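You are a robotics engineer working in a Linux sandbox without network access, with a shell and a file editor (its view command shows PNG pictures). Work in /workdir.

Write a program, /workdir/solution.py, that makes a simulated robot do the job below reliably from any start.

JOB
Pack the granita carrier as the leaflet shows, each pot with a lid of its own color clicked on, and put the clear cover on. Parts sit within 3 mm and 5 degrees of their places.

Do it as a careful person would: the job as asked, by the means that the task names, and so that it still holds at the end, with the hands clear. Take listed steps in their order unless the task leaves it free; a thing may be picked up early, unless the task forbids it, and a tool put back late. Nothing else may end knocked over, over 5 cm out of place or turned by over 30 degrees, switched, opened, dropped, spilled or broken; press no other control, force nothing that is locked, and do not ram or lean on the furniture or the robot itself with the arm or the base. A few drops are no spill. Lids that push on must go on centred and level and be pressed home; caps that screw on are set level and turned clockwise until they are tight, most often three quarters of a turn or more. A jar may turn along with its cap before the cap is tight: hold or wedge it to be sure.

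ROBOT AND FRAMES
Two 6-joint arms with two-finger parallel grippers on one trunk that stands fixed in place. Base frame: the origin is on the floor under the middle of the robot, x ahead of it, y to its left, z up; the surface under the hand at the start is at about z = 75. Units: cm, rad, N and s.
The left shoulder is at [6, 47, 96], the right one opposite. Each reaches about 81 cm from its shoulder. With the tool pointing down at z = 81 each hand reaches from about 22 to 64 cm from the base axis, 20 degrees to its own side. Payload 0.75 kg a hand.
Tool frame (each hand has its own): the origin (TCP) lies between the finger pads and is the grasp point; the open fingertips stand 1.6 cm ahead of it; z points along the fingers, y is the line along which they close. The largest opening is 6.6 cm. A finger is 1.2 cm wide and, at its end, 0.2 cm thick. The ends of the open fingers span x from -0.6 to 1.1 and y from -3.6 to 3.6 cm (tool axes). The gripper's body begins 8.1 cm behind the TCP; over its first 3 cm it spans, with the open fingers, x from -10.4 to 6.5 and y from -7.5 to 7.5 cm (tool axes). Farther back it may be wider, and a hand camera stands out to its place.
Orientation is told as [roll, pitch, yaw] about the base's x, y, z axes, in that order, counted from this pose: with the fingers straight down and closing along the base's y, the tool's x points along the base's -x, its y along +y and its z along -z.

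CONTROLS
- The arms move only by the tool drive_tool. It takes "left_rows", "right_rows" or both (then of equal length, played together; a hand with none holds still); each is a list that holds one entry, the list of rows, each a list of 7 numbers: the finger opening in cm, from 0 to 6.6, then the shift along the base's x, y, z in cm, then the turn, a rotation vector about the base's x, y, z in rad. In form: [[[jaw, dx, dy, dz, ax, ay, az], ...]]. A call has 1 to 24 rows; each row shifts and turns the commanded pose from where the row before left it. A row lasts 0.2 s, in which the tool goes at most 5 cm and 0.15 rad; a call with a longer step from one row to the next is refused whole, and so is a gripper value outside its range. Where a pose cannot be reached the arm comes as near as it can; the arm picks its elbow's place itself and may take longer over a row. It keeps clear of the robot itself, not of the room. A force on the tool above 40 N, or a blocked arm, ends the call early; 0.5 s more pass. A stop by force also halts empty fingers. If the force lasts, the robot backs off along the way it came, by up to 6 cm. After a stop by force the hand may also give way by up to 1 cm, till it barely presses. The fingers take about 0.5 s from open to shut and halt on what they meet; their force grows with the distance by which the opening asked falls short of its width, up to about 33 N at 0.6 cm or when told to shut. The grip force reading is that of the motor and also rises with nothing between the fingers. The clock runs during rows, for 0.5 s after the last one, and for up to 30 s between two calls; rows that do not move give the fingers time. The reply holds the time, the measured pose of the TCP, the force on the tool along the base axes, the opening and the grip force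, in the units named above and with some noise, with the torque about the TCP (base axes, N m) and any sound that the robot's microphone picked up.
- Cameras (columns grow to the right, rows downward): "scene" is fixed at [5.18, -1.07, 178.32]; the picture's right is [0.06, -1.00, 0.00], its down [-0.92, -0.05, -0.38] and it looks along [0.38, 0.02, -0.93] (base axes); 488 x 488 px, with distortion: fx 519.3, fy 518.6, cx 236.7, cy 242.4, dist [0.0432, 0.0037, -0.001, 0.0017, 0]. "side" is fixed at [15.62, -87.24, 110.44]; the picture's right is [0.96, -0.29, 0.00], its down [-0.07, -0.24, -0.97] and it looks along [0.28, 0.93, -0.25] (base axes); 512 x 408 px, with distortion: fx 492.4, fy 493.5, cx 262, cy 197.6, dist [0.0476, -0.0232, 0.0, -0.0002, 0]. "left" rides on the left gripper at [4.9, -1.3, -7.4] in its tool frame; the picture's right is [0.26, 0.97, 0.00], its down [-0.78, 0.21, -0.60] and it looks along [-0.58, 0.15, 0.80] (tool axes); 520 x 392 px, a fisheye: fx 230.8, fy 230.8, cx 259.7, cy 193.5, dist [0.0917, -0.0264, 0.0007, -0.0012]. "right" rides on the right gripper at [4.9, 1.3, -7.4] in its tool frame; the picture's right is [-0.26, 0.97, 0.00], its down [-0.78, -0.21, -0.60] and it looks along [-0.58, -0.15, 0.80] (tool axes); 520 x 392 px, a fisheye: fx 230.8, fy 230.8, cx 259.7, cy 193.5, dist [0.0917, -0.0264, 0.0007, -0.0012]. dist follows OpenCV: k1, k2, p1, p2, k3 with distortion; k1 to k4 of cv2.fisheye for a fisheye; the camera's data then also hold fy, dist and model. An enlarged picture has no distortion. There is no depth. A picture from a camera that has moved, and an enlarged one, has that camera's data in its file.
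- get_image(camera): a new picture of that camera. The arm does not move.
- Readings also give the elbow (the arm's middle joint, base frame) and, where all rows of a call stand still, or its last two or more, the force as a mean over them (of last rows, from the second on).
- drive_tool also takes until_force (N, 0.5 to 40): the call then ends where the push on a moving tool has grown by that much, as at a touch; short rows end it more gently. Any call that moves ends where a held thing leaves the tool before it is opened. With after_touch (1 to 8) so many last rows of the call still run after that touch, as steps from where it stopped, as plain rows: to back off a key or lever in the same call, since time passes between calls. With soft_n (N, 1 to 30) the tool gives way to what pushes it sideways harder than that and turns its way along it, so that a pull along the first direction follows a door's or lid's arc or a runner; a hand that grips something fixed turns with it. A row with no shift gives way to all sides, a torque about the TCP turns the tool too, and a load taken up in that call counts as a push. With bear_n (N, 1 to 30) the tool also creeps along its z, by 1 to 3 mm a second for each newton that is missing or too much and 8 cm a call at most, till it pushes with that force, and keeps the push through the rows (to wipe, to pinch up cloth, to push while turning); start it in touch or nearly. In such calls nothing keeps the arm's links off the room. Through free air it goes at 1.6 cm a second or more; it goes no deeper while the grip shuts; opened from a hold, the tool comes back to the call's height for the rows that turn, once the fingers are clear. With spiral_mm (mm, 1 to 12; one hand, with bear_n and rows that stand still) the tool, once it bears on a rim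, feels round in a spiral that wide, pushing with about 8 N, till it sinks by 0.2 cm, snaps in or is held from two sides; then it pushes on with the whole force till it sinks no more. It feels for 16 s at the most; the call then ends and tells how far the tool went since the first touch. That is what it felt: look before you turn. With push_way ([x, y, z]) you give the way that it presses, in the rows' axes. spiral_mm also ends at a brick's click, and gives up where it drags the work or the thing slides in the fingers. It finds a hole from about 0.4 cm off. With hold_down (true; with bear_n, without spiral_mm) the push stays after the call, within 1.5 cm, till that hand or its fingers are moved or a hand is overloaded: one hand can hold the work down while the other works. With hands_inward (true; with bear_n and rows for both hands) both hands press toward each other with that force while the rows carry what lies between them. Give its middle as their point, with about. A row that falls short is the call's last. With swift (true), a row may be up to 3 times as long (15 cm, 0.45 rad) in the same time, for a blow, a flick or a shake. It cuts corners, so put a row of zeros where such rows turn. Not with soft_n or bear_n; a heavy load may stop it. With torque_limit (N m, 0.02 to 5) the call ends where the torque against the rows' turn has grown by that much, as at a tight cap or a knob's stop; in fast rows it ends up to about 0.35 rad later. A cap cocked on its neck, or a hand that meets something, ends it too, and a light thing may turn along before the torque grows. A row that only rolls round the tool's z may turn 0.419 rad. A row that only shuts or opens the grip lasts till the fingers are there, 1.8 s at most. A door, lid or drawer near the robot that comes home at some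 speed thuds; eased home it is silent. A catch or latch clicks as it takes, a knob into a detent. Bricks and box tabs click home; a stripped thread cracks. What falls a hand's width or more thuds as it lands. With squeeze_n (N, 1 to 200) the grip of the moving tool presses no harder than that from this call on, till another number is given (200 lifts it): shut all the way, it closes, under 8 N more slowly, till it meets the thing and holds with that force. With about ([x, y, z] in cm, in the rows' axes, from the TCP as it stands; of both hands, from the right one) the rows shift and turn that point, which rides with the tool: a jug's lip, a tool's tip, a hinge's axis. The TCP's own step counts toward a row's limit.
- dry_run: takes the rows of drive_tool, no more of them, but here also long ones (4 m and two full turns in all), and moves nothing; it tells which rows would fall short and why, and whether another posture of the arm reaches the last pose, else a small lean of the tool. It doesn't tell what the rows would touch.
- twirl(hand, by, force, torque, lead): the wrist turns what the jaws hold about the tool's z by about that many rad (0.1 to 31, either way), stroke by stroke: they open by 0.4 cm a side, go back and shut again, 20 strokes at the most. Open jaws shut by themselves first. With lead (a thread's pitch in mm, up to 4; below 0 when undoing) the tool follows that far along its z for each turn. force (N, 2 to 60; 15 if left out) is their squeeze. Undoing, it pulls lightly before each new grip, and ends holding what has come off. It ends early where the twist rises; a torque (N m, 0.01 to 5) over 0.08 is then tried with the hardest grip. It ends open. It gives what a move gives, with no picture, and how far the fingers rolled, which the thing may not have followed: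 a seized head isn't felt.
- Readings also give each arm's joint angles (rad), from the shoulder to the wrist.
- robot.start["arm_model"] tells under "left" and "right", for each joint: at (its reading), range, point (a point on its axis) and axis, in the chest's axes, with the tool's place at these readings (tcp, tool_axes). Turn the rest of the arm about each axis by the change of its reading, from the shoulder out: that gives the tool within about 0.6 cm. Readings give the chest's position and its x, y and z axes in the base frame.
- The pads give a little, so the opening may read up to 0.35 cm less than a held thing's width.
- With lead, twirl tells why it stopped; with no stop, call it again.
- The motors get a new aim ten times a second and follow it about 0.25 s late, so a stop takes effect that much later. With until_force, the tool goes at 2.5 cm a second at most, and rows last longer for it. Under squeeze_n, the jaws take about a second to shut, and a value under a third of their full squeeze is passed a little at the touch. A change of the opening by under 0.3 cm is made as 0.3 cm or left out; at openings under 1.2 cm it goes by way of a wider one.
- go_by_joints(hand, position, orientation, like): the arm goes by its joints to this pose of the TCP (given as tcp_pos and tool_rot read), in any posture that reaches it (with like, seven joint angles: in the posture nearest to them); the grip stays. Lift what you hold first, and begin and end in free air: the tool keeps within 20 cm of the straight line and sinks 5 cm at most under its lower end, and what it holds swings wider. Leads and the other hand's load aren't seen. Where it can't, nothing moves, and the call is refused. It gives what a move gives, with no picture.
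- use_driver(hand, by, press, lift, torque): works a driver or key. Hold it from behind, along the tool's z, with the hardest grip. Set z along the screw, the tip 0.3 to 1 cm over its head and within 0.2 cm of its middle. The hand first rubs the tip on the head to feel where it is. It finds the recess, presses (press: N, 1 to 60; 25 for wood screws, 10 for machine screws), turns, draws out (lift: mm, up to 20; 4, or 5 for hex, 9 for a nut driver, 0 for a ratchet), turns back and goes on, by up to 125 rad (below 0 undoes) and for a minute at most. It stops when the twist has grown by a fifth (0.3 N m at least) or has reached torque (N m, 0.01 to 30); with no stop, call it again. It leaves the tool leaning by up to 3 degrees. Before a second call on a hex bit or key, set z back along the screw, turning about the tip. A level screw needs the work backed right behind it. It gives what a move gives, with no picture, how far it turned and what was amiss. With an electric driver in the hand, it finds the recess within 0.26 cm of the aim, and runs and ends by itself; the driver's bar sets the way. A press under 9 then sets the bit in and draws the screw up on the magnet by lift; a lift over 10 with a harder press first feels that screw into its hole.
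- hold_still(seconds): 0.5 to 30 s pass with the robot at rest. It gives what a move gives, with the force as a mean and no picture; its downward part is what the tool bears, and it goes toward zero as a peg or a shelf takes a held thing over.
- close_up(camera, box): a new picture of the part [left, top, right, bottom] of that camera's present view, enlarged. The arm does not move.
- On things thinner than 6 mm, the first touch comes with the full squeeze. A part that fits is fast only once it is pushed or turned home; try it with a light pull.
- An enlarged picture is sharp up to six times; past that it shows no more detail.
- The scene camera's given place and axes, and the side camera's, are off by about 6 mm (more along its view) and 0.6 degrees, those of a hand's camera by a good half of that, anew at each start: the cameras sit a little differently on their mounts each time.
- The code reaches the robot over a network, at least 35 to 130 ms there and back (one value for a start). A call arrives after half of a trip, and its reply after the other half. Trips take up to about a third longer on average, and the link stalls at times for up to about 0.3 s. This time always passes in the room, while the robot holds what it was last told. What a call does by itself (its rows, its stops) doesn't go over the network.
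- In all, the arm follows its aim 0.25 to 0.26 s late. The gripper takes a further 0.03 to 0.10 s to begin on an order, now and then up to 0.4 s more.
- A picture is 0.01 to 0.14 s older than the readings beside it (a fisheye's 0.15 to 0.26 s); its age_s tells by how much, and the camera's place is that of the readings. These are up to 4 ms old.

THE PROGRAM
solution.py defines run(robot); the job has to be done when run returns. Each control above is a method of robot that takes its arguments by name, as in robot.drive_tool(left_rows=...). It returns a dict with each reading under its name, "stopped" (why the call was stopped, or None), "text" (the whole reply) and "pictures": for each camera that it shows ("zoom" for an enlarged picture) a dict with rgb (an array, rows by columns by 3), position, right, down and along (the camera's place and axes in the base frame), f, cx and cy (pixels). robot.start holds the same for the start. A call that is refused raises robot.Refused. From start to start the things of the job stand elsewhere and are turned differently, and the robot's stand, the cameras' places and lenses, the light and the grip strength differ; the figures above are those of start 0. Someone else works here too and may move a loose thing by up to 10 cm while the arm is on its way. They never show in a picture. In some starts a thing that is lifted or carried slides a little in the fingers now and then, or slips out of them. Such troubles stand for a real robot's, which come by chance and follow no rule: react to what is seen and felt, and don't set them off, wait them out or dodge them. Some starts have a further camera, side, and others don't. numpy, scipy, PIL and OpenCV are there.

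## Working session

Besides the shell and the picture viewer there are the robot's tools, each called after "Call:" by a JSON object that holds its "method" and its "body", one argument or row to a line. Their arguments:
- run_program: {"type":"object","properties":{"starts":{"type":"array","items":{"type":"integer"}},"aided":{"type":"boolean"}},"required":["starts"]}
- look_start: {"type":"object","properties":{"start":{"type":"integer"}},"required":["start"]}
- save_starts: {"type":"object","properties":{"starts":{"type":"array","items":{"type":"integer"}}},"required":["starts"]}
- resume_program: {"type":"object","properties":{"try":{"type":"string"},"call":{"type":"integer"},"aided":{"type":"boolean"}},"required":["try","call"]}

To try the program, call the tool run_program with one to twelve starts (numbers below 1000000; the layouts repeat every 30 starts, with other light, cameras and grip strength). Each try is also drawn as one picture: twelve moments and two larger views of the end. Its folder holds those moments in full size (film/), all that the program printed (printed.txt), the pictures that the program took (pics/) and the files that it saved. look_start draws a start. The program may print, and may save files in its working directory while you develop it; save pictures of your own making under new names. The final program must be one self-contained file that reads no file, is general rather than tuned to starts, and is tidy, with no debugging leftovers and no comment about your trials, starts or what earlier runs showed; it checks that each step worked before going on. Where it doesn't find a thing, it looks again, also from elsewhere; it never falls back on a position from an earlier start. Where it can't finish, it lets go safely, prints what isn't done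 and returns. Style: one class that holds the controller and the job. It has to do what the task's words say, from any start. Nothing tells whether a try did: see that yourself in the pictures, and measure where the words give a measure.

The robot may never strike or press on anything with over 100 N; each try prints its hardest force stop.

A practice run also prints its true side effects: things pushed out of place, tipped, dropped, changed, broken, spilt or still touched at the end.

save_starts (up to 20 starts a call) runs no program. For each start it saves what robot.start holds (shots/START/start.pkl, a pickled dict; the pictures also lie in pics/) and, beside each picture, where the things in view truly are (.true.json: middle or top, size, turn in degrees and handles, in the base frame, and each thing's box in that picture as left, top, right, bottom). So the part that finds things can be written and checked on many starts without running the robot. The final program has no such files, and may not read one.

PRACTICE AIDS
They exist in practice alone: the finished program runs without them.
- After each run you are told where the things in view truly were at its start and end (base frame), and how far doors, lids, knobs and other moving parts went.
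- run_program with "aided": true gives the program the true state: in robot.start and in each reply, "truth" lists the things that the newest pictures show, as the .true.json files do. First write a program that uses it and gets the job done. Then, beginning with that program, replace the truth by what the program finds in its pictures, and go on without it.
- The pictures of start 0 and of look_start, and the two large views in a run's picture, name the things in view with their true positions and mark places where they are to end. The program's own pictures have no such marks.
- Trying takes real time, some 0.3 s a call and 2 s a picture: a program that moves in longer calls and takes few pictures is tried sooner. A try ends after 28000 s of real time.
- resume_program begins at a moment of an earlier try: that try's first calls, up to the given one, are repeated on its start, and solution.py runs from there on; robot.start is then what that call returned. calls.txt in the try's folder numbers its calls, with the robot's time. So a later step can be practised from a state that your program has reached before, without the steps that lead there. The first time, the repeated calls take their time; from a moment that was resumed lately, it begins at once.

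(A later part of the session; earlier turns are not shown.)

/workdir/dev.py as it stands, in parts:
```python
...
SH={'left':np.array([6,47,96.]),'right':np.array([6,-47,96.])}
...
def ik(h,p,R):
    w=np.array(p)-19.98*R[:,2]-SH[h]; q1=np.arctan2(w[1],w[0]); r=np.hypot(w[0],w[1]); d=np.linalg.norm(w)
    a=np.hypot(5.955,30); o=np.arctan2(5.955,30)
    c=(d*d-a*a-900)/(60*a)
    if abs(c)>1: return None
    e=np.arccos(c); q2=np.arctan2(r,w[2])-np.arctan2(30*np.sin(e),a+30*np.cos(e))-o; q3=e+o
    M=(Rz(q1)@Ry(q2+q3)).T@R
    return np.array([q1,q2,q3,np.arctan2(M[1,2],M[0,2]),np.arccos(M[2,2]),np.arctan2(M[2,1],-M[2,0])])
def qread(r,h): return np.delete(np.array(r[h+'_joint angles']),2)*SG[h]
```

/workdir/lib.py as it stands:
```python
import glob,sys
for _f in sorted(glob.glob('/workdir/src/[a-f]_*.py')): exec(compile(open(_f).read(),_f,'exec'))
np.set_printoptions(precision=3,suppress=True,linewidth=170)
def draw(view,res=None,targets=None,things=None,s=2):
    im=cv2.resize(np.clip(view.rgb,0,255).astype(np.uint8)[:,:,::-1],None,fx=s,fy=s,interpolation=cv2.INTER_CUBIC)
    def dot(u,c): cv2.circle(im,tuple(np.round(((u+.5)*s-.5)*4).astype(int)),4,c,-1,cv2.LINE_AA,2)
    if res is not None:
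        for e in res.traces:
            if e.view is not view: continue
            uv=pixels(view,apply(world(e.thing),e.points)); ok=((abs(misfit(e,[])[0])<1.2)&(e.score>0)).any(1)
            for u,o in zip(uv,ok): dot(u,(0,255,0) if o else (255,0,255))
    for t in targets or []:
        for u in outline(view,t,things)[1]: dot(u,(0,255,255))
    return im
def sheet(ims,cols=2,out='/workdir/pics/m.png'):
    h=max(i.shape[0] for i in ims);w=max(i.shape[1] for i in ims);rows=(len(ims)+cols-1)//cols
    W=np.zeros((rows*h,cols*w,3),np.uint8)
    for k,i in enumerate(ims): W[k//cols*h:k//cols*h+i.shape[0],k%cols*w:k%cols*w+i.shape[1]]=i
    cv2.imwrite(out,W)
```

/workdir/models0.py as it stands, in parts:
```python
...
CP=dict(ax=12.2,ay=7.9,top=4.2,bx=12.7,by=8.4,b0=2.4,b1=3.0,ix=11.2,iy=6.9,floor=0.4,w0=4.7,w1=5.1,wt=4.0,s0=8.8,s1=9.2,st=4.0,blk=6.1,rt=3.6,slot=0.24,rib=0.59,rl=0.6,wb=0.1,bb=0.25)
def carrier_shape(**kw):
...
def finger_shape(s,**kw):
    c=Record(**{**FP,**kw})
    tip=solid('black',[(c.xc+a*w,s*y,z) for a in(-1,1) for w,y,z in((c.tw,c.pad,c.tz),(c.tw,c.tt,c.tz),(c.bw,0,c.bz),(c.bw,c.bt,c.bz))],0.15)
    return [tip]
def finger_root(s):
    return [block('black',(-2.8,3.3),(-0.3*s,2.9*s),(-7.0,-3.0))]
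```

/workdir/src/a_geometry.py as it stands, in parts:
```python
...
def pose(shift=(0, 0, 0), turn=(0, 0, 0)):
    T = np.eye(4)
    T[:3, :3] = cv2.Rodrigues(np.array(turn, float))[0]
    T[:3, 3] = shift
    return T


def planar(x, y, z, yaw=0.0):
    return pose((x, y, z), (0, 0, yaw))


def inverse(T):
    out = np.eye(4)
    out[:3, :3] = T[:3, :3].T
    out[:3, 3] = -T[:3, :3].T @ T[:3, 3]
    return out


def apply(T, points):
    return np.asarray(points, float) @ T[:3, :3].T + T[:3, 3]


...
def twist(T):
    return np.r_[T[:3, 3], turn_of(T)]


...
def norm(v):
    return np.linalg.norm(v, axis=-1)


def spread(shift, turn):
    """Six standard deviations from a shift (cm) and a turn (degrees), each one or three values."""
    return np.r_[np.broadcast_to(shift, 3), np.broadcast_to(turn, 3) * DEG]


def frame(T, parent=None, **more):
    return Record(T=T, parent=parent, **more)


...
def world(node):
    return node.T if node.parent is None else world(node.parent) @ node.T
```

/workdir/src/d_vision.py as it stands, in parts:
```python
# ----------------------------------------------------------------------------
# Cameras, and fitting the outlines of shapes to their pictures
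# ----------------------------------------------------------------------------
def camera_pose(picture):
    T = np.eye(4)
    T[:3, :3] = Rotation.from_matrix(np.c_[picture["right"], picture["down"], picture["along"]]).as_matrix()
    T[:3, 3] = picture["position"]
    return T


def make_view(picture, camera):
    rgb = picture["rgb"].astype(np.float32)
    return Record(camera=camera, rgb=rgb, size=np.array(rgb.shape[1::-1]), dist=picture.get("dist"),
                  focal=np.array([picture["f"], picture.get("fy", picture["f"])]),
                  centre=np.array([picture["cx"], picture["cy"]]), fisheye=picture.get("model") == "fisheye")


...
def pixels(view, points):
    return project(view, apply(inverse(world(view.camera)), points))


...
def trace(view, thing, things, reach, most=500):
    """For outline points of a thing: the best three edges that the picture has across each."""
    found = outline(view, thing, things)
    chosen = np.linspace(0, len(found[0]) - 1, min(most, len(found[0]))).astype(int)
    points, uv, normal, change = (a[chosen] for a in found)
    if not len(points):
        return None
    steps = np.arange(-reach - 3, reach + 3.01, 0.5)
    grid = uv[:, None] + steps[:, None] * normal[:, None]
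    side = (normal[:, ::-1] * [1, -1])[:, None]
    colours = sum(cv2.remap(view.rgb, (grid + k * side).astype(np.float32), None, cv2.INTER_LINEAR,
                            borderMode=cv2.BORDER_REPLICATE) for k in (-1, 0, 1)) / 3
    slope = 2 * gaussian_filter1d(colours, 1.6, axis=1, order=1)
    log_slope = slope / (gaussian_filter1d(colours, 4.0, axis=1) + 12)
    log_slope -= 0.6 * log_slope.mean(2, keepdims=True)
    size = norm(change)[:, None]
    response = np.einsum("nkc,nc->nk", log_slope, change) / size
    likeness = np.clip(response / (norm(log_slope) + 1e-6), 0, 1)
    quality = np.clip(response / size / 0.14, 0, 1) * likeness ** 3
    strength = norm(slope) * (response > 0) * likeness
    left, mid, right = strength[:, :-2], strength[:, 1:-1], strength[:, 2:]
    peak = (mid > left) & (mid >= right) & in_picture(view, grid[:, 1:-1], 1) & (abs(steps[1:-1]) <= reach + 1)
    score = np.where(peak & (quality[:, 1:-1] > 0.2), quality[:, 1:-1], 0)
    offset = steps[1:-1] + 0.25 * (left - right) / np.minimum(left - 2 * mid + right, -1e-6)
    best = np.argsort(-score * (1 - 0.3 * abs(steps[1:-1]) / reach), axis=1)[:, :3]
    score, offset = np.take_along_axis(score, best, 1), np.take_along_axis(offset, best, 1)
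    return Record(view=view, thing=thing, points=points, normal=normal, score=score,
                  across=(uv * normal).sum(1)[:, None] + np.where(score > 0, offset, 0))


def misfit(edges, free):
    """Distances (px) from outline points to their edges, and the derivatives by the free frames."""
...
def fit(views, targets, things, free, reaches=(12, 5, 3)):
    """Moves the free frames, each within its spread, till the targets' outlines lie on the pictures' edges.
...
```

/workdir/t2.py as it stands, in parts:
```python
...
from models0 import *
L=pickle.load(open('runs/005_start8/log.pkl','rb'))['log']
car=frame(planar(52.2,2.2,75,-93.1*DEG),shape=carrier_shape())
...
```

View /workdir/pics/m.png

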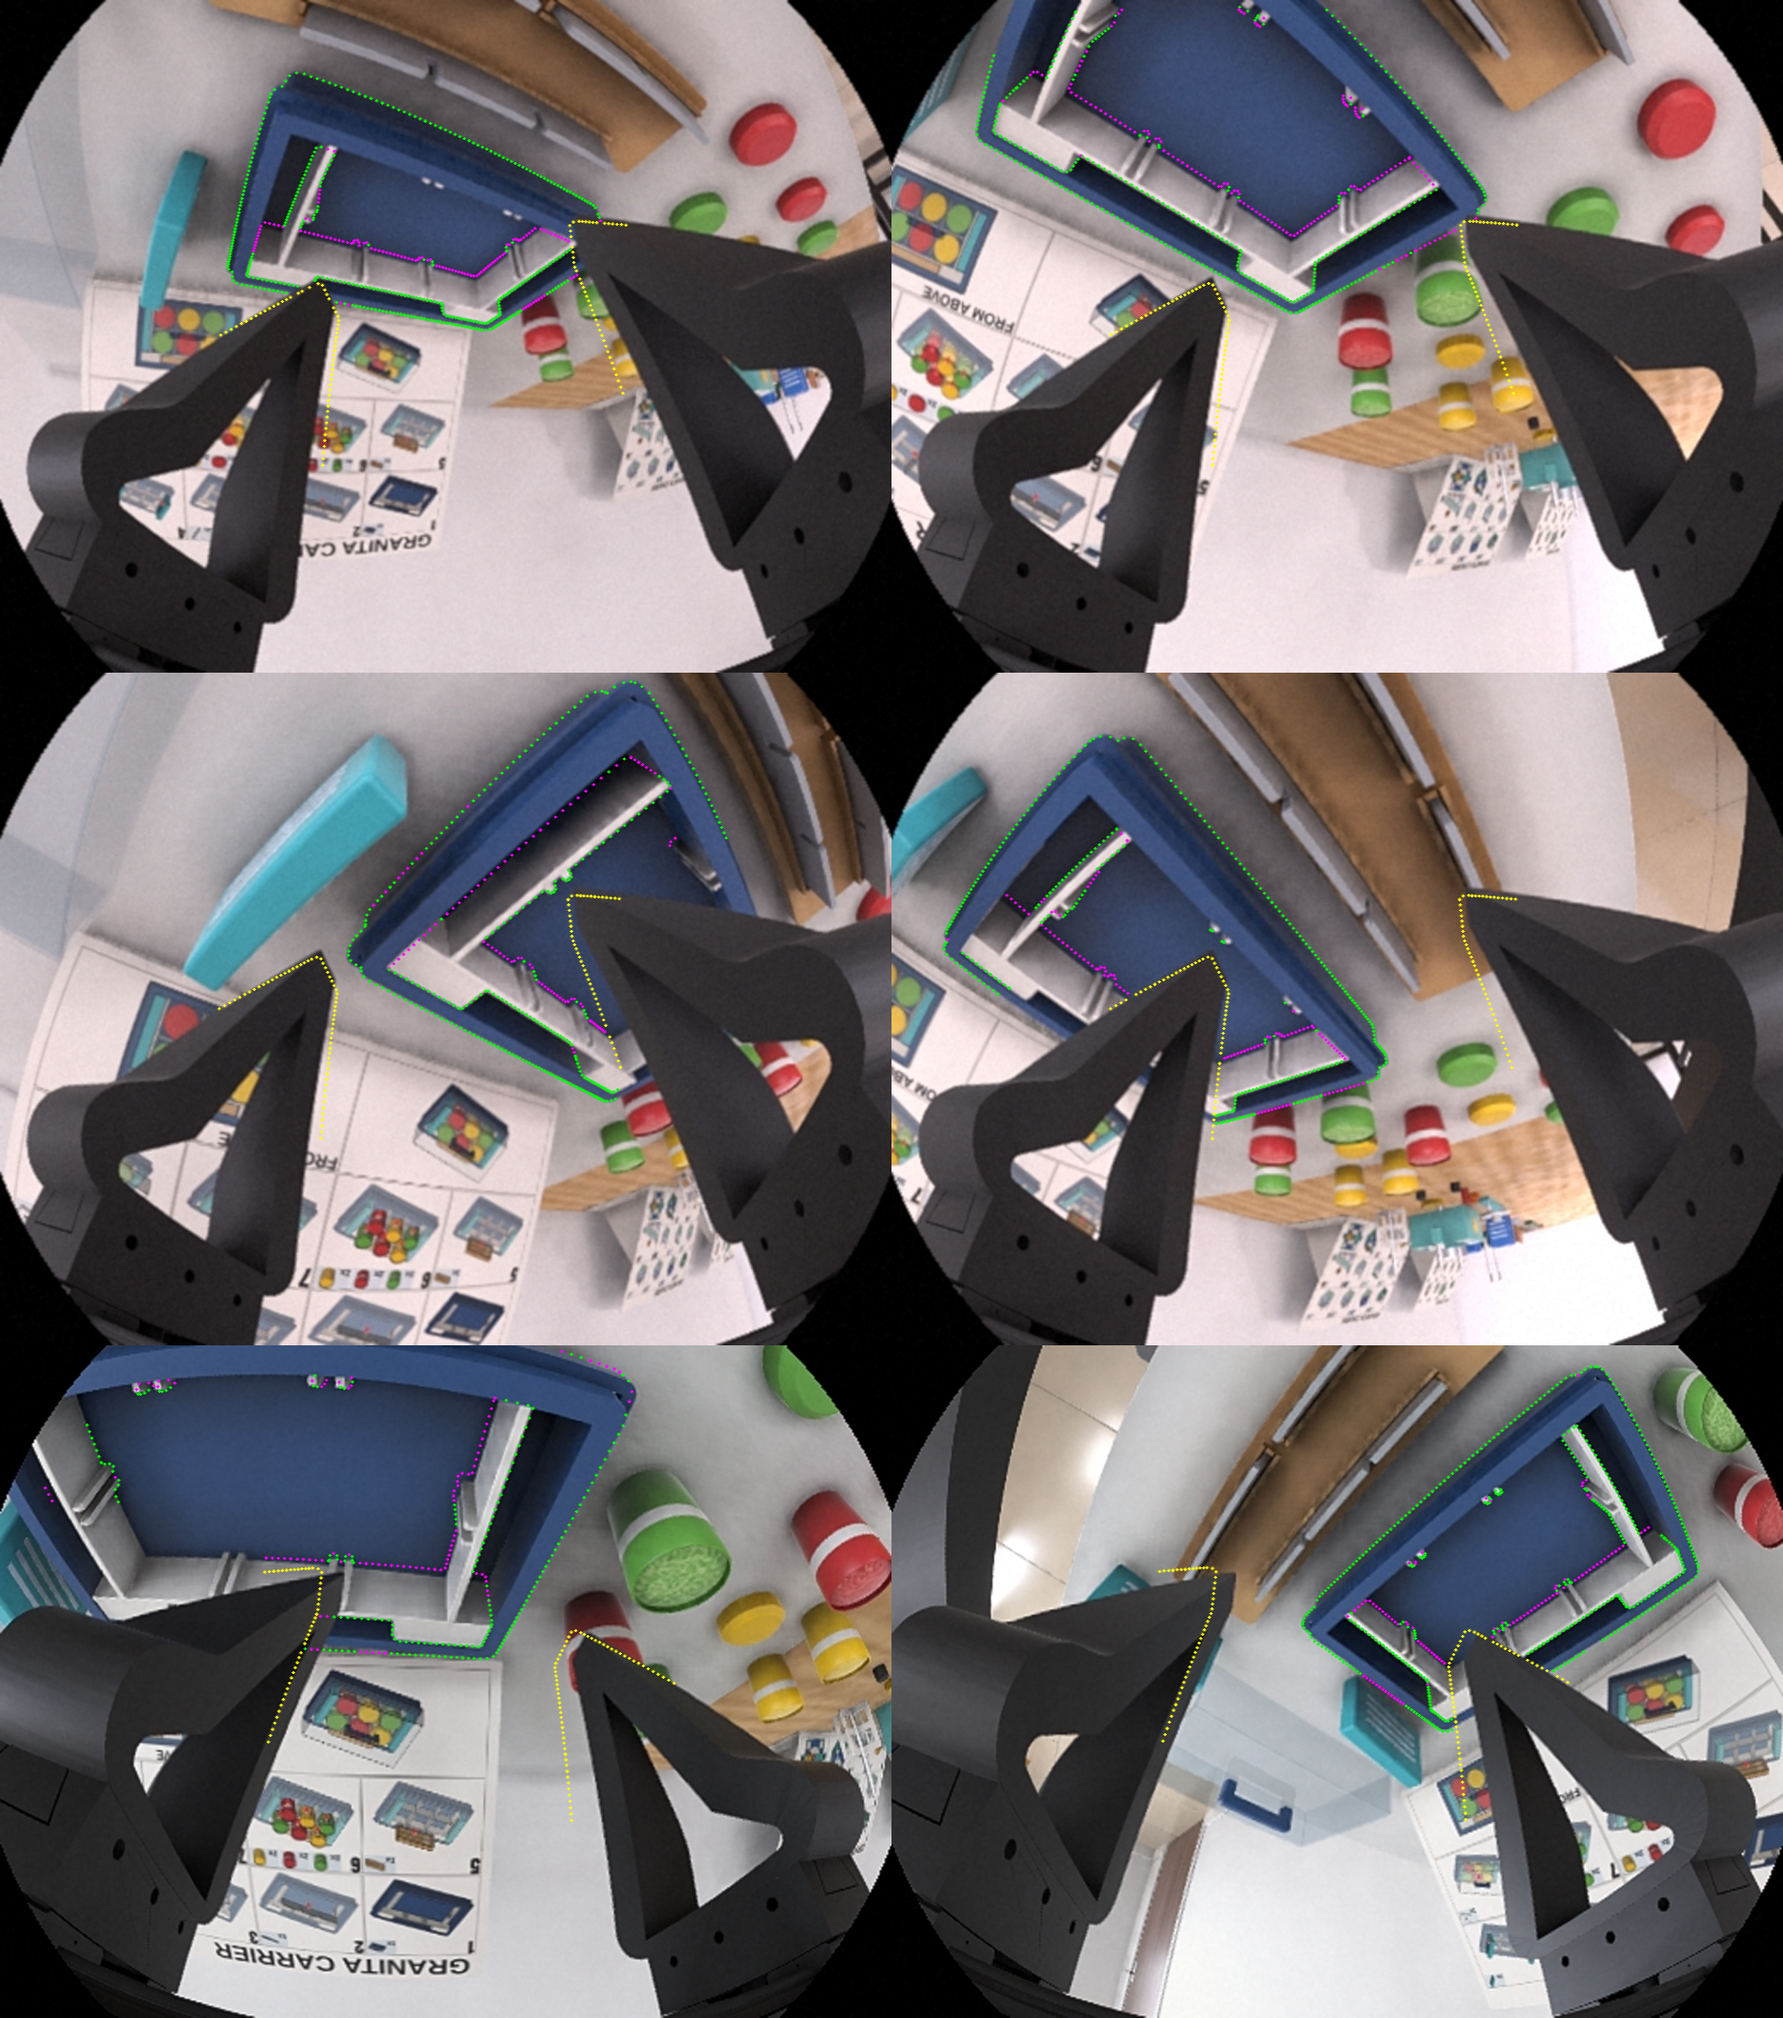

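```bash
cd /workdir; cat >> lib.py <<'E'
R0=np.diag([-1.,1,-1])
def toolT(r,h):
    T=np.eye(4);T[:3,:3]=Rotation.from_euler('xyz',r[h+'_tool_rot']).as_matrix()@R0;T[:3,3]=r[h+'_tcp_pos'];return T
from scipy.spatial import cKDTree
def shape_derivs(make,P,keys,eps=0.004):
    base=make(**P); pts=np.vstack([s.points for s in base]); D=[]
    for k in keys:
        new=make(**{**P,k:P[k]+eps}); d=[]
        for a,b in zip(base,new):
            dist,idx=cKDTree(b.points).query(a.points,k=min(6,len(b.points)))
            v=b.points[idx]-a.points[:,None]; t=b.tangents[idx]
            v=v-(v*t).sum(2,keepdims=True)*t
            cost=norm(v)+5*(1-abs((t*a.tangents[:,None]).sum(2)))
            v=v[np.arange(len(v)),cost.argmin(1)]; v[norm(v)>4*eps]=0; d.append(v/eps)
        D.append(np.vstack(d))
    return base,cKDTree(pts),np.stack(D,-1)
def shape_normal(res,free,things_of,tree,D,width=1.2):
    n=D.shape[-1]+1; m=6*len(free); H=np.zeros((m+n,m+n)); g=np.zeros(m+n); errs=[]
    H[:m,:m]=np.diag(np.concatenate([1/np.maximum(s,1e-5)**2 for _,s in free]))
    for e in res.traces:
        err,J=misfit(e,free); Js=np.zeros((len(J),n))
        if any(e.thing is t for t in things_of):
            Jb=misfit(e,[(e.thing,None)])[1][:,:3]
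            mir=getattr(e.thing,'mirror',np.ones(3))
            Js[:,:-1]=np.einsum('ni,nik->nk',Jb*mir,D[tree.query(e.points*mir)[1]])
        uv=pixels(e.view,apply(world(e.thing),e.points)); lum=e.view.rgb.mean(2)
        Js[:,-1]=np.tanh((map_coordinates(lum,(uv-2*e.normal).T[::-1],order=1)-map_coordinates(lum,(uv+2*e.normal).T[::-1],order=1))/60)
        b=e.score*np.exp(-.5*(err/width)**2); b/=b.sum(1,keepdims=True)+.15
        A=np.c_[J,Js]; H+=A.T@(A*b.sum(1)[:,None]); g+=A.T@(b*err).sum(1); errs+=list((b*err).sum(1)[b.sum(1)>.5]/b.sum(1)[b.sum(1)>.5])
    return H,g,m,errs
def schur(H,g,m):
    K=np.linalg.solve(H[:m,:m],np.c_[H[:m,m:],g[:m]]); return H[m:,m:]-H[m:,:m]@K[:,:-1],g[m:]-H[m:,:m]@K[:,-1]
E
cat > t3.py <<'E'
import pickle,time
from models0 import *
V=[]
for run,cp in(('005_start8',(52.2,2.2,75,-93.1*DEG)),('005_start1',(49.5,-2.2,75,-90*DEG))):
    L=pickle.load(open(f'runs/{run}/log.pkl','rb'))['log']
    for k,r in enumerate(L):
        if r['tag']=='go': last=r
        if r['tag'] in('zoomright','zoomleft') or (r['tag'] in('right','left') and k%5==0):
            h=r['tag'].replace('zoom','');p=list(r['pictures'].values())[0]
            car=frame(planar(*cp),shape=carrier_shape() if not V else V[0][1].shape)
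            tool=frame(toolT(last,h)); cam=frame(inverse(tool.T)@camera_pose(p),tool)
            F=[frame(pose((0,s*3.3,0)),tool,shape=finger_shape(s,tz=1.9,tw=.9,tt=.6)+finger_root(s)) for s in(-1,1)]
            v=make_view(p,cam)
            res=fit([v],[car],[car]+F,[(tool,spread(1.0,4))],(30,20,12,5,3))
            if res.share[0]>.55 and res.found[0]>150: V.append((v,car,tool,F))
print(len(V))
P=dict(CP); P['floor']=.6; keys=[k for k in P if k not in('bx','top')]
for it in range(5):
    base,tree,D=shape_derivs(carrier_shape,P,keys); HH=np.eye(len(keys)+1)*25;gg=0;E=[];sh=[]
    for v,car,tool,F in V:
        car.shape=base; free=[(tool,spread(1.0,4))]
        res=fit([v],[car],[car]+F,free,(4,)); sh.append(res.share[0])
        H,g,m,errs=shape_normal(res,free,[car],tree,D,2 if it<2 else 1); a,b=schur(H,g,m); HH+=a;gg=gg+b;E+=errs
    d=np.linalg.solve(HH,gg)
    for k,x in zip(keys,d): P[k]+=x
    print(np.std(E),np.mean(sh),d[-1],{k:round(float(P[k]),3) for k in keys})
print(dict(zip(keys,np.sqrt(np.diag(np.linalg.inv(HH))).round(3).tolist())))
ims=[]
for v,car,tool,F in V[3::len(V)//4][:4]:
    res=fit([v],[car],[car]+F,[(tool,spread(1.0,4))],(4,)); ims.append(draw(v,res,s=1.8))
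sheet(ims)
E
time python3 t3.py
```

```text
81
0.8545687711949047 0.7473136545350622 0.6109656597033213 {'ax': 12.187, 'ay': 7.83, 'by': 8.39, 'b0': 2.551, 'b1': 3.144, 'ix': 11.184, 'iy': 6.9, 'floor': 0.909, 'w0': 4.71, 'w1': 5.072, 'wt': 3.864, 's0': 8.825, 's1': 9.189, 'st': 3.881, 'blk': 6.196, 'rt': 3.706, 'slot': 0.273, 'rib': 0.586, 'rl': 0.507, 'wb': -0.035, 'bb': 0.194}
0.6495997259404893 0.8925425402686185 0.5139260420926729 {'ax': 12.184, 'ay': 7.812, 'by': 8.397, 'b0': 2.656, 'b1': 3.169, 'ix': 11.197, 'iy': 6.904, 'floor': 0.965, 'w0': 4.687, 'w1': 5.11, 'wt': 3.89, 's0': 8.817, 's1': 9.195, 'st': 3.956, 'blk': 6.202, 'rt': 3.732, 'slot': 0.281, 'rib': 0.592, 'rl': 0.498, 'wb': 0.001, 'bb': 0.182}
0.4893356110851299 0.903126105616177 0.3146222339173294 {'ax': 12.191, 'ay': 7.82, 'by': 8.399, 'b0': 2.673, 'b1': 3.2, 'ix': 11.216, 'iy': 6.92, 'floor': 0.983, 'w0': 4.684, 'w1': 5.101, 'wt': 3.94, 's0': 8.817, 's1': 9.206, 'st': 3.99, 'blk': 6.178, 'rt': 3.777, 'slot': 0.273, 'rib': 0.604, 'rl': 0.508, 'wb': -0.029, 'bb': 0.207}
0.4001985976004697 0.9107353919282356 0.3008246223906422 {'ax': 12.195, 'ay': 7.818, 'by': 8.398, 'b0': 2.682, 'b1': 3.203, 'ix': 11.22, 'iy': 6.923, 'floor': 0.988, 'w0': 4.682, 'w1': 5.123, 'wt': 3.946, 's0': 8.817, 's1': 9.207, 'st': 4.022, 'blk': 6.17, 'rt': 3.79, 'slot': 0.269, 'rib': 0.606, 'rl': 0.509, 'wb': -0.002, 'bb': 0.218}
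0.39474352955468883 0.9097762264767117 0.29457462367759685 {'ax': 12.198, 'ay': 7.819, 'by': 8.397, 'b0': 2.679, 'b1': 3.21, 'ix': 11.222, 'iy': 6.926, 'floor': 0.985, 'w0': 4.685, 'w1': 5.114, 'wt': 3.947, 's0': 8.821, 's1': 9.204, 'st': 4.015, 'blk': 6.168, 'rt': 3.798, 'slot': 0.267, 'rib': 0.607, 'rl': 0.511, 'wb': -0.014, 'bb': 0.218}
{'ax': 0.005, 'ay': 0.004, 'by': 0.004, 'b0': 0.016, 'b1': 0.011, 'ix': 0.005, 'iy': 0.004, 'floor': 0.006, 'w0': 0.006, 'w1': 0.009, 'wt': 0.007, 's0': 0.004, 's1': 0.004, 'st': 0.01, 'blk': 0.009, 'rt': 0.009, 'slot': 0.005, 'rib': 0.004, 'rl': 0.003, 'wb': 0.008, 'bb': 0.02}
real	1m10.925s
user	1m10.101s
sys	0m1.008s
```

View /workdir/pics/m.png

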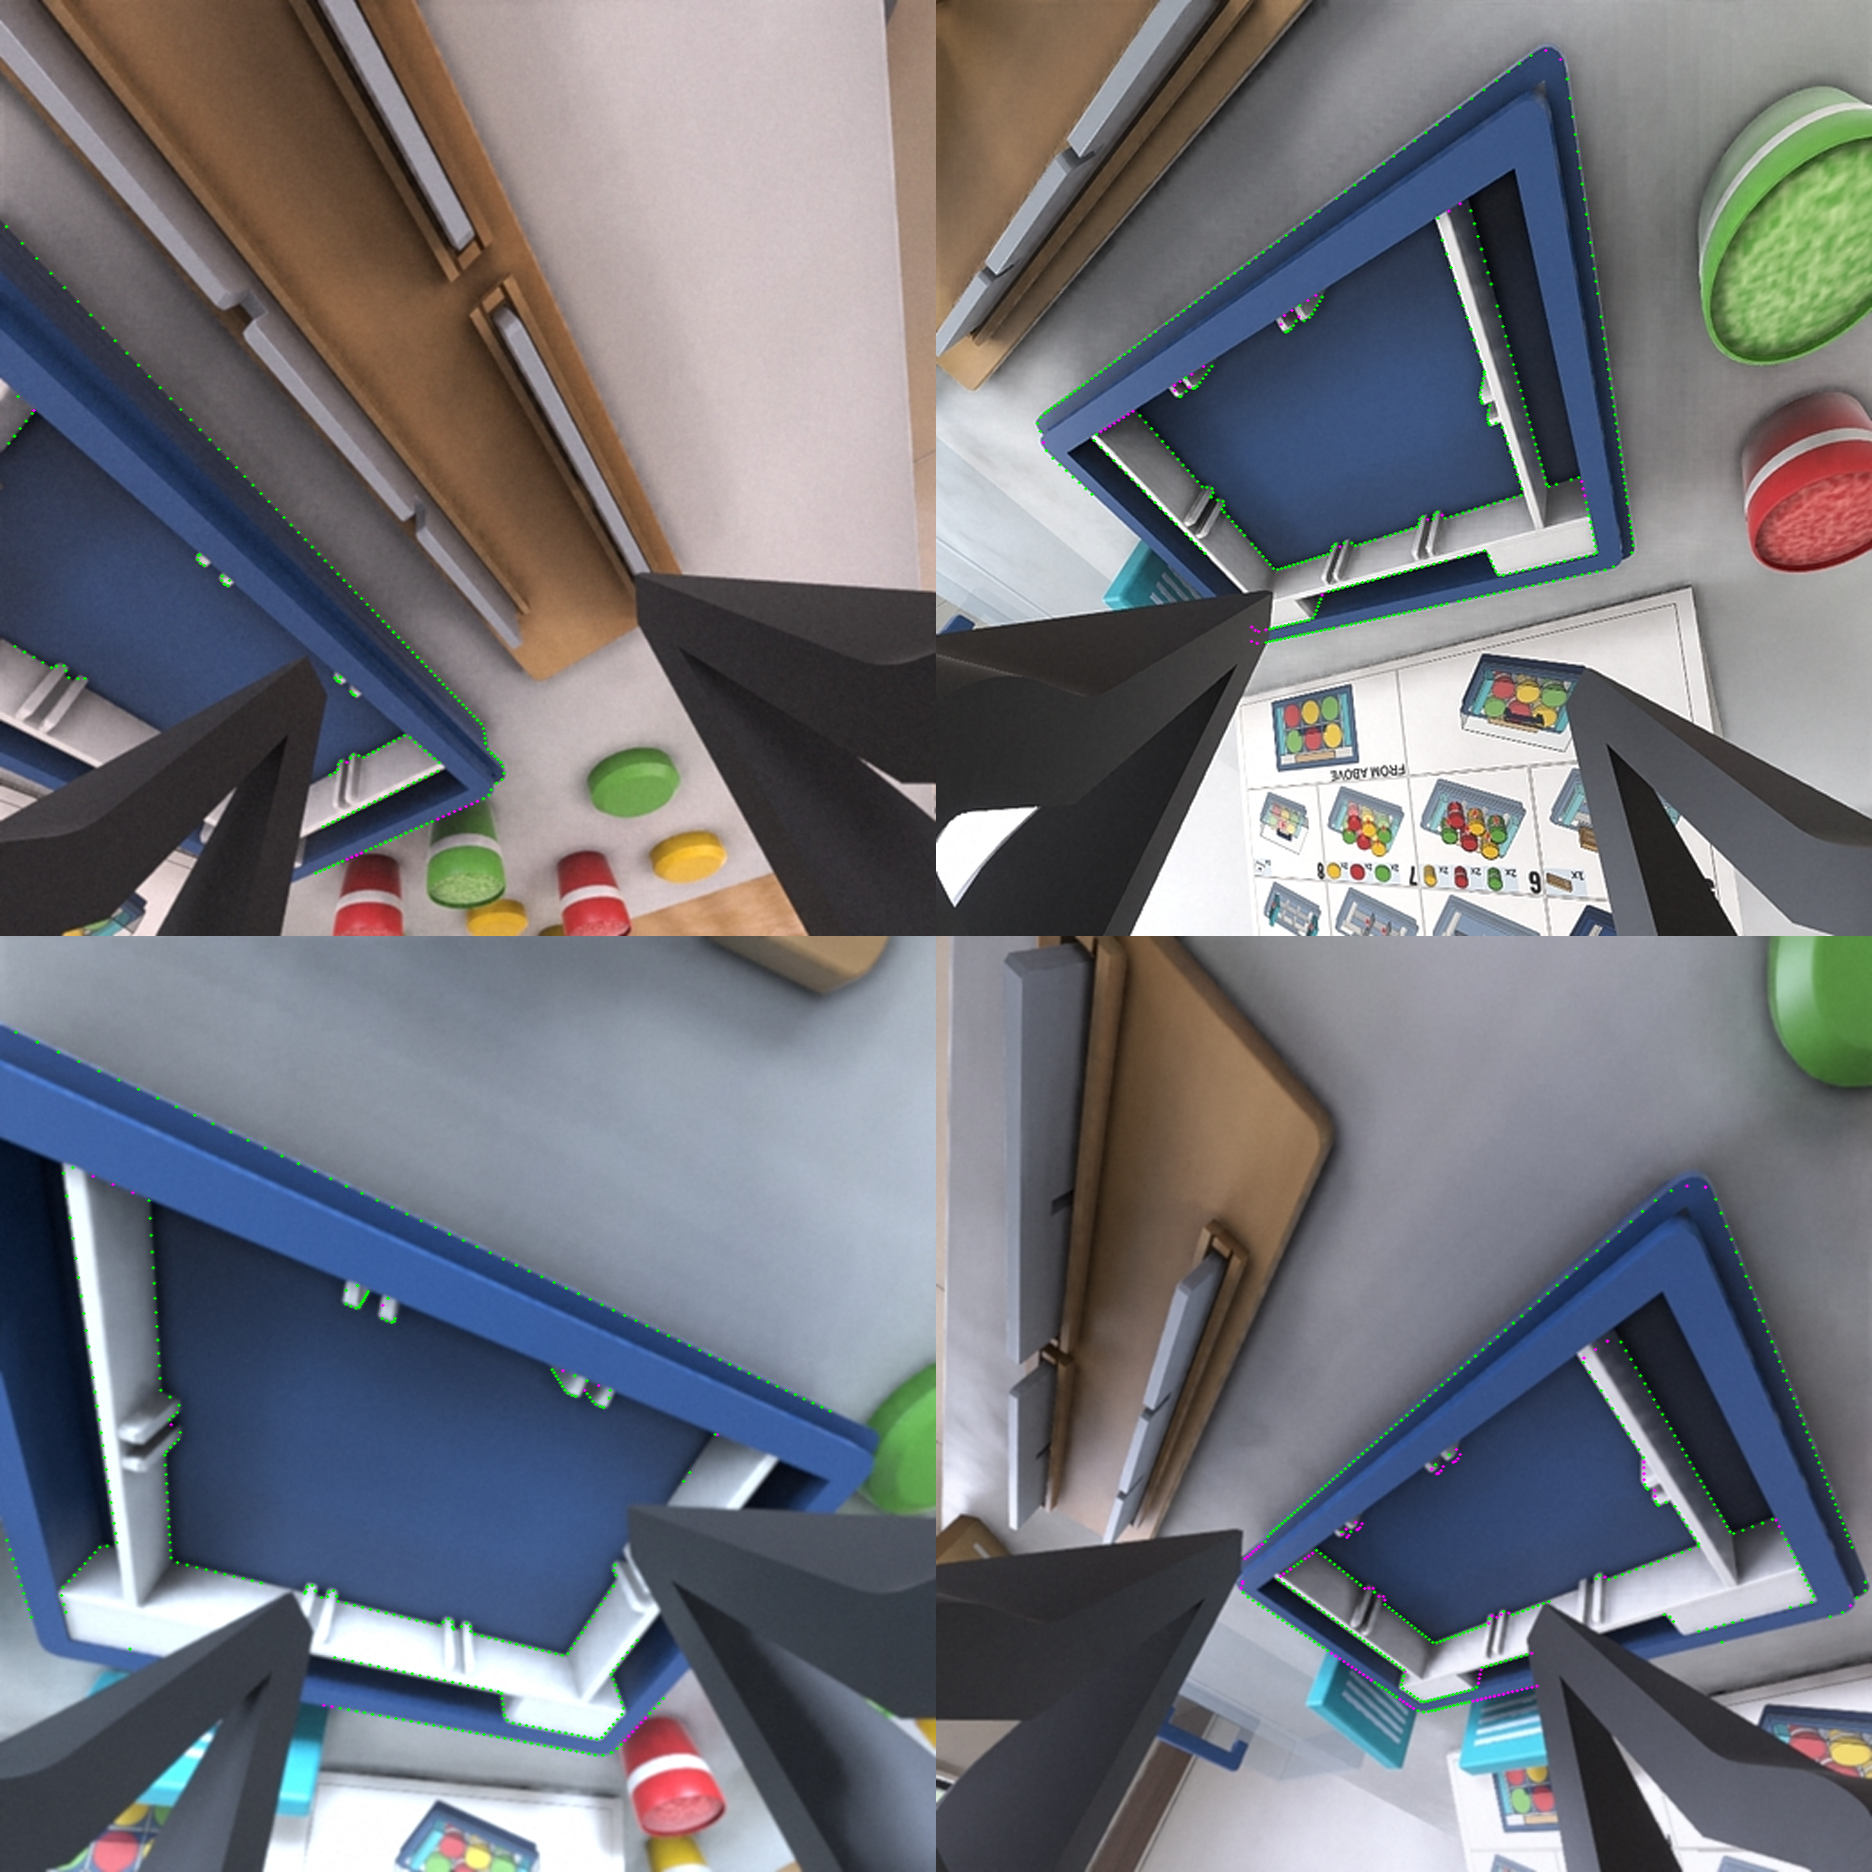

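```bash
cd /workdir; python3 - <<'E'
s=open('src/d_vision.py').read()
s=s.replace("    strength = norm(slope) * (response > 0) * likeness\n","    strength = norm(gaussian_filter1d(colours ** 2, 1.6, axis=1, order=1)) * (response > 0) * likeness\n")
open('src/d_vision.py','w').write(s)
s=open('models0.py').read()
import re
s=re.sub(r"CP=dict.*","CP=dict(ax=12.2,ay=7.9,top=4.2,bx=12.7,by=8.4,b0=2.7,b1=3.2,ix=11.2,iy=6.9,floor=1.0,w0=4.7,w1=5.1,wt=4.0,s0=8.8,s1=9.2,st=4.0,blk=6.15,rt=3.8,slot=0.26,rib=0.6,rl=0.5,wb=0.05,bb=0.22)",s)
open('models0.py','w').write(s)
E
sed -i "s/P\['floor'\]=.6; //; s/range(5):/range(3):/; s/2 if it<2 else 1/1/" t3.py; python3 t3.py | tail -3
cat > t4.py <<'E'
import pickle,time,sys
from models0 import *
import dev
out={}
for run,cp in(('005_start8',(52.2,2.2,75,-93.1*DEG)),('005_start1',(49.5,-2.2,75,-90*DEG))):
    L=pickle.load(open(f'runs/{run}/log.pkl','rb'))['log']
    car=frame(planar(*cp),shape=carrier_shape()); prev={}
    for k,r in enumerate(L):
        if r['tag']=='go': prev=last if k else r; last=r
        if r['tag'] in('right','left'):
            h=r['tag'];p=list(r['pictures'].values())[0]
            tool=frame(toolT(last,h)); cam=frame(inverse(tool.T)@camera_pose(p),tool)
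            F=[frame(pose((0,s*3.3,0)),tool,shape=finger_shape(s,tz=1.9,tw=.9,tt=.6)+finger_root(s)) for s in(-1,1)]
            v=make_view(p,cam)
            res=fit([v],[car],[car]+F,[(tool,spread(1.0,4))],(30,20,12,5,3))
            res=fit([v],[car],[car]+F,[(tool,spread(3.0,10))],(3,))
            out.setdefault((run,h),[]).append(dict(q=dev.qread(last,h),qprev=dev.qread(prev,h),qc=dev.ik(h,*last['cmd'][h]),qcprev=dev.ik(h,*prev['cmd'][h]),read=toolT(last,h),true=tool.T,mount=cam.T,H=res.information,share=res.share[0],found=res.found[0],F=last[h+'_contact_force'],M=last[h+'_ft_torque'],camread=camera_pose(p)))
pickle.dump(out,open('poses.pkl','wb'))
for k,v in out.items(): print(k,np.round([x['share'] for x in v],2)); print(np.array([twist(inverse(v[0]['mount'])@x['mount']) for x in v]).std(0))
E
python3 t4.py
```

```text
0.34715735618296173 0.8899976656765141 0.030188328782536394 {'ax': 12.188, 'ay': 7.823, 'by': 8.389, 'b0': 2.696, 'b1': 3.203, 'ix': 11.221, 'iy': 6.927, 'floor': 0.983, 'w0': 4.696, 'w1': 5.112, 'wt': 3.956, 's0': 8.823, 's1': 9.203, 'st': 4.015, 'blk': 6.182, 'rt': 3.785, 'slot': 0.267, 'rib': 0.605, 'rl': 0.516, 'wb': 0.001, 'bb': 0.198}
0.34852290242017336 0.891028436384288 0.031531065164920505 {'ax': 12.185, 'ay': 7.819, 'by': 8.39, 'b0': 2.673, 'b1': 3.2, 'ix': 11.222, 'iy': 6.93, 'floor': 0.983, 'w0': 4.695, 'w1': 5.113, 'wt': 3.951, 's0': 8.823, 's1': 9.204, 'st': 4.011, 'blk': 6.183, 'rt': 3.793, 'slot': 0.265, 'rib': 0.606, 'rl': 0.516, 'wb': -0.0, 'bb': 0.196}
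{'ax': 0.005, 'ay': 0.004, 'by': 0.004, 'b0': 0.015, 'b1': 0.01, 'ix': 0.005, 'iy': 0.004, 'floor': 0.005, 'w0': 0.005, 'w1': 0.017, 'wt': 0.007, 's0': 0.003, 's1': 0.004, 'st': 0.019, 'blk': 0.008, 'rt': 0.009, 'slot': 0.004, 'rib': 0.004, 'rl': 0.003, 'wb': 0.019, 'bb': 0.018}
('005_start8', 'right') [0.94 0.81 0.83 0.84 0.86 0.83 0.97 0.95 0.95 0.95 0.87 0.93 0.93 0.93 0.93 0.92 0.91 0.94 0.9  0.82 0.82 0.81 0.89 0.97 0.98 0.94 0.94 0.95 0.97 0.86 0.99 0.94 0.91
 0.91 0.87 0.92 0.97 0.93 0.94 0.93 0.93 0.96 0.93 0.88 0.9  0.88 0.8  0.88 0.84 0.97 0.96 0.98 0.94 0.93]
[0.029 0.023 0.019 0.001 0.001 0.001]
('005_start8', 'left') [0.93 0.92 0.93 0.92 0.95 0.93 0.86 0.95 0.94 0.94 0.93 0.83 0.86 0.94 0.94 0.93 0.96 0.96 0.94 0.96 0.94 0.96 0.95 0.92 0.94 0.9  0.92 0.9  0.91 0.96 0.88 0.9  0.9
 0.9  0.79 0.91 0.89 0.92 0.93 0.92 0.96 0.82 0.89 0.91 0.92 0.92 0.92 0.88 0.87 0.89 0.91 0.9  0.93 0.95]
[0.032 0.019 0.016 0.001 0.001 0.001]
('005_start1', 'right') [0.92 0.79 0.79 0.78 0.73 0.89 0.94 0.88 0.86 0.89 0.94 0.87 0.88 0.92 0.93 0.92 0.89 0.94 0.87 0.82 0.83 0.83 0.84 0.91 0.93 0.87 0.87 0.88 0.97 0.91 0.9  0.95 0.96
 0.94 0.86 0.88 0.9  0.94 0.94 0.93 0.92 0.88 0.89 0.86 0.88 0.86 0.8  0.89 0.79 0.9  0.91 0.91 0.83 0.95]
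[0.019 0.03  0.04  0.001 0.001 0.001]
('005_start1', 'left') [0.85 0.92 0.92 0.9  0.87 0.8  0.86 0.75 0.77 0.77 0.81 0.82 0.93 0.82 0.83 0.82 0.79 0.82 0.9  0.89 0.9  0.87 0.85 0.88 0.77 0.77 0.78 0.7  0.96 0.82 0.86 0.91 0.91
 0.91 0.87 0.84 0.79 0.83 0.85 0.83 0.87 0.77 0.92 0.89 0.88 0.87 0.91 0.74 0.91 0.95 0.95 0.96 0.82 0.78]
[0.029 0.019 0.021 0.001 0.001 0.001]
```

```bash
cd /workdir; cat > t5.py <<'E'
import pickle
from lib import *
import dev
from scipy.optimize import least_squares
D=pickle.load(open('poses.pkl','rb'))
def links(h,q):
    T=pose(dev.SH[h]); out=[]
    for off,ax,a in zip([(0,0,0),(0,0,0),(5.955,0,30),(0,0,30),(0,0,0),(0,0,0)],[2,1,1,2,1,2],q):
        T=T@pose(off,np.eye(3)[ax]*a); out.append(T)
    return out,T@pose((0,0,19.98))
M=[(1,.80,(2.1,0,22.6)),(2,.79,(0,0,10.6)),(3,.32,(0,0,-4.9)),(4,.41,(-1,0,4.7)),(5,.7,(-1.0,0,10.))]
def tau(h,q):
    Ls,_=links(h,q); t=np.zeros(6)
    for j,ax in enumerate([2,1,1,2,1,2]):
        for l,m,c in M:
            if l>=j: t[j]+=Ls[j][:3,ax]@np.cross((apply(Ls[l],c)-Ls[j][:3,3])/100,[0,0,-9.81*m])
    return t
def jac(h,q):
    Ls,T=links(h,q); return np.array([np.r_[np.cross(L[:3,ax],T[:3,3]-L[:3,3]),L[:3,ax]] for L,ax in zip(Ls,[2,1,1,2,1,2])]).T
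if __name__=='__main__':
  for (run,h),V in D.items():
    for x in V:
        Tc=x['camread']@inverse(np.mean([y['mount'] for y in V],0)); 
        x['qq']=dev.ik(h,x['read'][:3,3],x['read'][:3,:3]); x['tau']=tau(h,x['qq']); x['dir']=np.sign(x['q']-x['qprev'])
        x['L']=np.linalg.cholesky(np.linalg.inv(np.linalg.inv(x['H'])+np.diag(spread(.03,.1)**2))).T
        x['lag']=x['qc']-x['qq']
    feats={'off':lambda x:np.ones(6),'tau':lambda x:x['tau'],'sgn':lambda x:np.tanh(x['tau']/.03),'dir':lambda x:x['dir'],'lag':lambda x:x['lag']*50,'q':lambda x:x['qq'],'sin':lambda x:np.sin(x['qq']),'cos':lambda x:np.cos(x['qq'])}
    for use in(['off'],['off','tau'],['off','tau','sgn'],['off','tau','dir'],['off','tau','lag'],['off','tau','q'],['off','tau','sgn','dir','lag','q']):
        def errs(p):
            C=planar(p[0],p[1],p[2],p[3]); Mo=pose(p[4:7],p[7:10]); c=p[10:].reshape(-1,6)
            return [twist(inverse(C@x['true'])@links(h,x['qq']+sum(ck*feats[u](x) for ck,u in zip(c,use)))[1]@Mo) for x in V]
        sig=np.r_[.1,.1,.03,.005,spread(.4,.4),np.full(6*len(use),.04)]
        r=least_squares(lambda p:np.r_[np.concatenate([x['L']@e for x,e in zip(V,errs(p))]),p/sig],np.zeros(len(sig)),loss='soft_l1',x_scale=sig,max_nfev=8)
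        E=np.array(errs(r.x)); print(run,h,use,'cost %.0f'%r.cost,np.sqrt((E**2).mean(0))*[1,1,1,57,57,57])
        if len(use) in(2,6): print(r.x[:10]); print(r.x[10:].reshape(-1,6)/DEG)
E
python3 t5.py
```

```text
005_start8 right ['off'] cost 246 [0.361 0.224 0.128 0.528 0.735 0.323]
005_start8 right ['off', 'tau'] cost 574 [0.359 0.242 0.157 0.715 0.856 0.392]
[ 0.003 -0.003  0.     0.    -0.027  0.117  0.018  0.    -0.     0.001]
[[ 0.584  0.258  0.184 -1.583 -0.54   1.516]
 [ 0.    -0.004 -0.083  0.057 -0.501  0.004]]
005_start8 right ['off', 'tau', 'sgn'] cost 416 [0.358 0.248 0.137 0.639 0.839 0.346]
005_start8 right ['off', 'tau', 'dir'] cost 1343 [0.403 0.441 0.283 1.391 1.266 0.625]
005_start8 right ['off', 'tau', 'lag'] cost 1390 [0.413 0.431 0.257 1.51  1.288 0.661]
005_start8 right ['off', 'tau', 'q'] cost 1022 [0.356 0.356 0.227 1.118 1.102 0.565]
005_start8 right ['off', 'tau', 'sgn', 'dir', 'lag', 'q'] cost 1382 [0.405 0.432 0.252 1.508 1.289 0.66 ]
[-0.    -0.     0.    -0.    -0.001  0.001  0.001  0.    -0.     0.   ]
[[-0.007  0.005 -0.021 -0.043 -0.043  0.034]
 [ 0.     0.031 -0.119  0.003 -0.018  0.   ]
 [ 0.     0.005 -0.021  0.006 -0.043  0.002]
 [ 0.02   0.012  0.01  -0.01  -0.015 -0.003]
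 [-0.005 -0.044  0.081  0.035 -0.027  0.009]
 [ 0.002  0.    -0.009 -0.003 -0.049 -0.014]]
005_start8 left ['off'] cost 236 [0.136 0.153 0.11  0.279 0.356 0.119]
005_start8 left ['off', 'tau'] cost 276 [0.103 0.171 0.131 0.54  0.285 0.205]
[ 0.005 -0.004  0.    -0.001  0.128 -0.284 -0.019 -0.001 -0.002  0.001]
[[-0.426 -0.273  0.182  0.418 -1.566  1.676]
 [-0.    -0.023  0.189 -0.193 -0.175 -0.003]]
005_start8 left ['off', 'tau', 'sgn'] cost 267 [0.104 0.155 0.14  0.516 0.283 0.118]
005_start8 left ['off', 'tau', 'dir'] cost 676 [0.214 0.215 0.169 0.558 0.719 0.273]
005_start8 left ['off', 'tau', 'lag'] cost 329 [0.113 0.154 0.154 0.518 0.308 0.163]
005_start8 left ['off', 'tau', 'q'] cost 553 [0.187 0.158 0.181 0.516 0.618 0.212]
005_start8 left ['off', 'tau', 'sgn', 'dir', 'lag', 'q'] cost 650 [0.174 0.154 0.235 0.59  0.657 0.288]
[ 0.001 -0.001  0.     0.     0.024 -0.031 -0.009 -0.    -0.     0.   ]
[[-0.444 -0.072  0.011  0.628 -0.2    0.797]
 [ 0.     0.017  0.062  0.005  0.    -0.001]
 [ 0.    -0.072  0.011 -0.098 -0.198 -0.02 ]
 [ 0.04  -0.123 -0.059  0.008  0.055 -0.013]
 [-0.016  0.042  0.104  0.172 -0.186 -0.028]
 [ 0.455  0.064  0.025 -0.025 -0.28  -0.206]]
005_start1 right ['off'] cost 123 [0.064 0.075 0.07  0.258 0.187 0.108]
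005_start1 right ['off', 'tau'] cost 720 [0.099 0.253 0.12  0.63  0.701 0.307]
[-0.    -0.001  0.    -0.    -0.027  0.02   0.013  0.    -0.     0.   ]
[[ 0.139  0.12  -0.016 -0.599  0.006  0.055]
 [-0.     0.051 -0.138 -0.028 -0.034 -0.   ]]
005_start1 right ['off', 'tau', 'sgn'] cost 551 [0.086 0.187 0.113 0.504 0.578 0.298]
005_start1 right ['off', 'tau', 'dir'] cost 390 [0.082 0.137 0.093 0.351 0.445 0.229]
005_start1 right ['off', 'tau', 'lag'] cost 454 [0.116 0.166 0.101 0.481 0.484 0.274]
005_start1 right ['off', 'tau', 'q'] cost 611 [0.093 0.22  0.096 0.543 0.622 0.292]
005_start1 right ['off', 'tau', 'sgn', 'dir', 'lag', 'q'] cost 713 [0.129 0.221 0.126 0.839 0.715 0.307]
[-0.    -0.     0.    -0.    -0.008  0.002  0.004  0.    -0.    -0.   ]
[[ 0.064  0.029 -0.024 -0.197 -0.001 -0.011]
 [ 0.     0.052 -0.121 -0.009 -0.012 -0.   ]
 [ 0.     0.029 -0.024 -0.07  -0.001 -0.005]
 [ 0.007  0.013 -0.027  0.035 -0.015 -0.017]
 [ 0.065 -0.068  0.147  0.139 -0.128 -0.038]
 [ 0.004 -0.021 -0.005  0.009  0.008  0.022]]
005_start1 left ['off'] cost 258 [0.115 0.167 0.139 0.353 0.319 0.178]
005_start1 left ['off', 'tau'] cost 1568 [0.585 0.276 0.296 0.822 1.08  0.392]
[ 0.003 -0.001  0.    -0.     0.074 -0.034 -0.026  0.    -0.    -0.001]
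[[ 0.071 -0.234  0.046 -1.54  -0.656 -1.004]
 [-0.    -0.149  0.343  0.179 -0.153  0.003]]
005_start1 left ['off', 'tau', 'sgn'] cost 1349 [0.506 0.248 0.281 0.606 1.086 0.34 ]
005_start1 left ['off', 'tau', 'dir'] cost 1480 [0.523 0.292 0.288 0.813 1.172 0.427]
005_start1 left ['off', 'tau', 'lag'] cost 1419 [0.565 0.262 0.305 0.789 0.995 0.502]
005_start1 left ['off', 'tau', 'q'] cost 1320 [0.554 0.247 0.235 0.68  0.948 0.297]
005_start1 left ['off', 'tau', 'sgn', 'dir', 'lag', 'q'] cost 1106 [0.44  0.235 0.237 0.563 0.926 0.544]
[ 0.003 -0.001  0.    -0.     0.063 -0.025 -0.021  0.    -0.    -0.   ]
[[ 0.126 -0.179  0.087 -1.196 -0.466 -0.769]
 [ 0.    -0.173  0.522  0.114 -0.101  0.003]
 [-0.    -0.179  0.087  0.341 -0.465  0.091]
 [ 0.131  0.127 -0.096 -0.039 -0.051 -0.184]
 [-0.315  0.139  0.153 -0.606  0.177  0.236]
 [ 0.235  0.188 -0.205 -0.116 -0.464 -0.115]]
```

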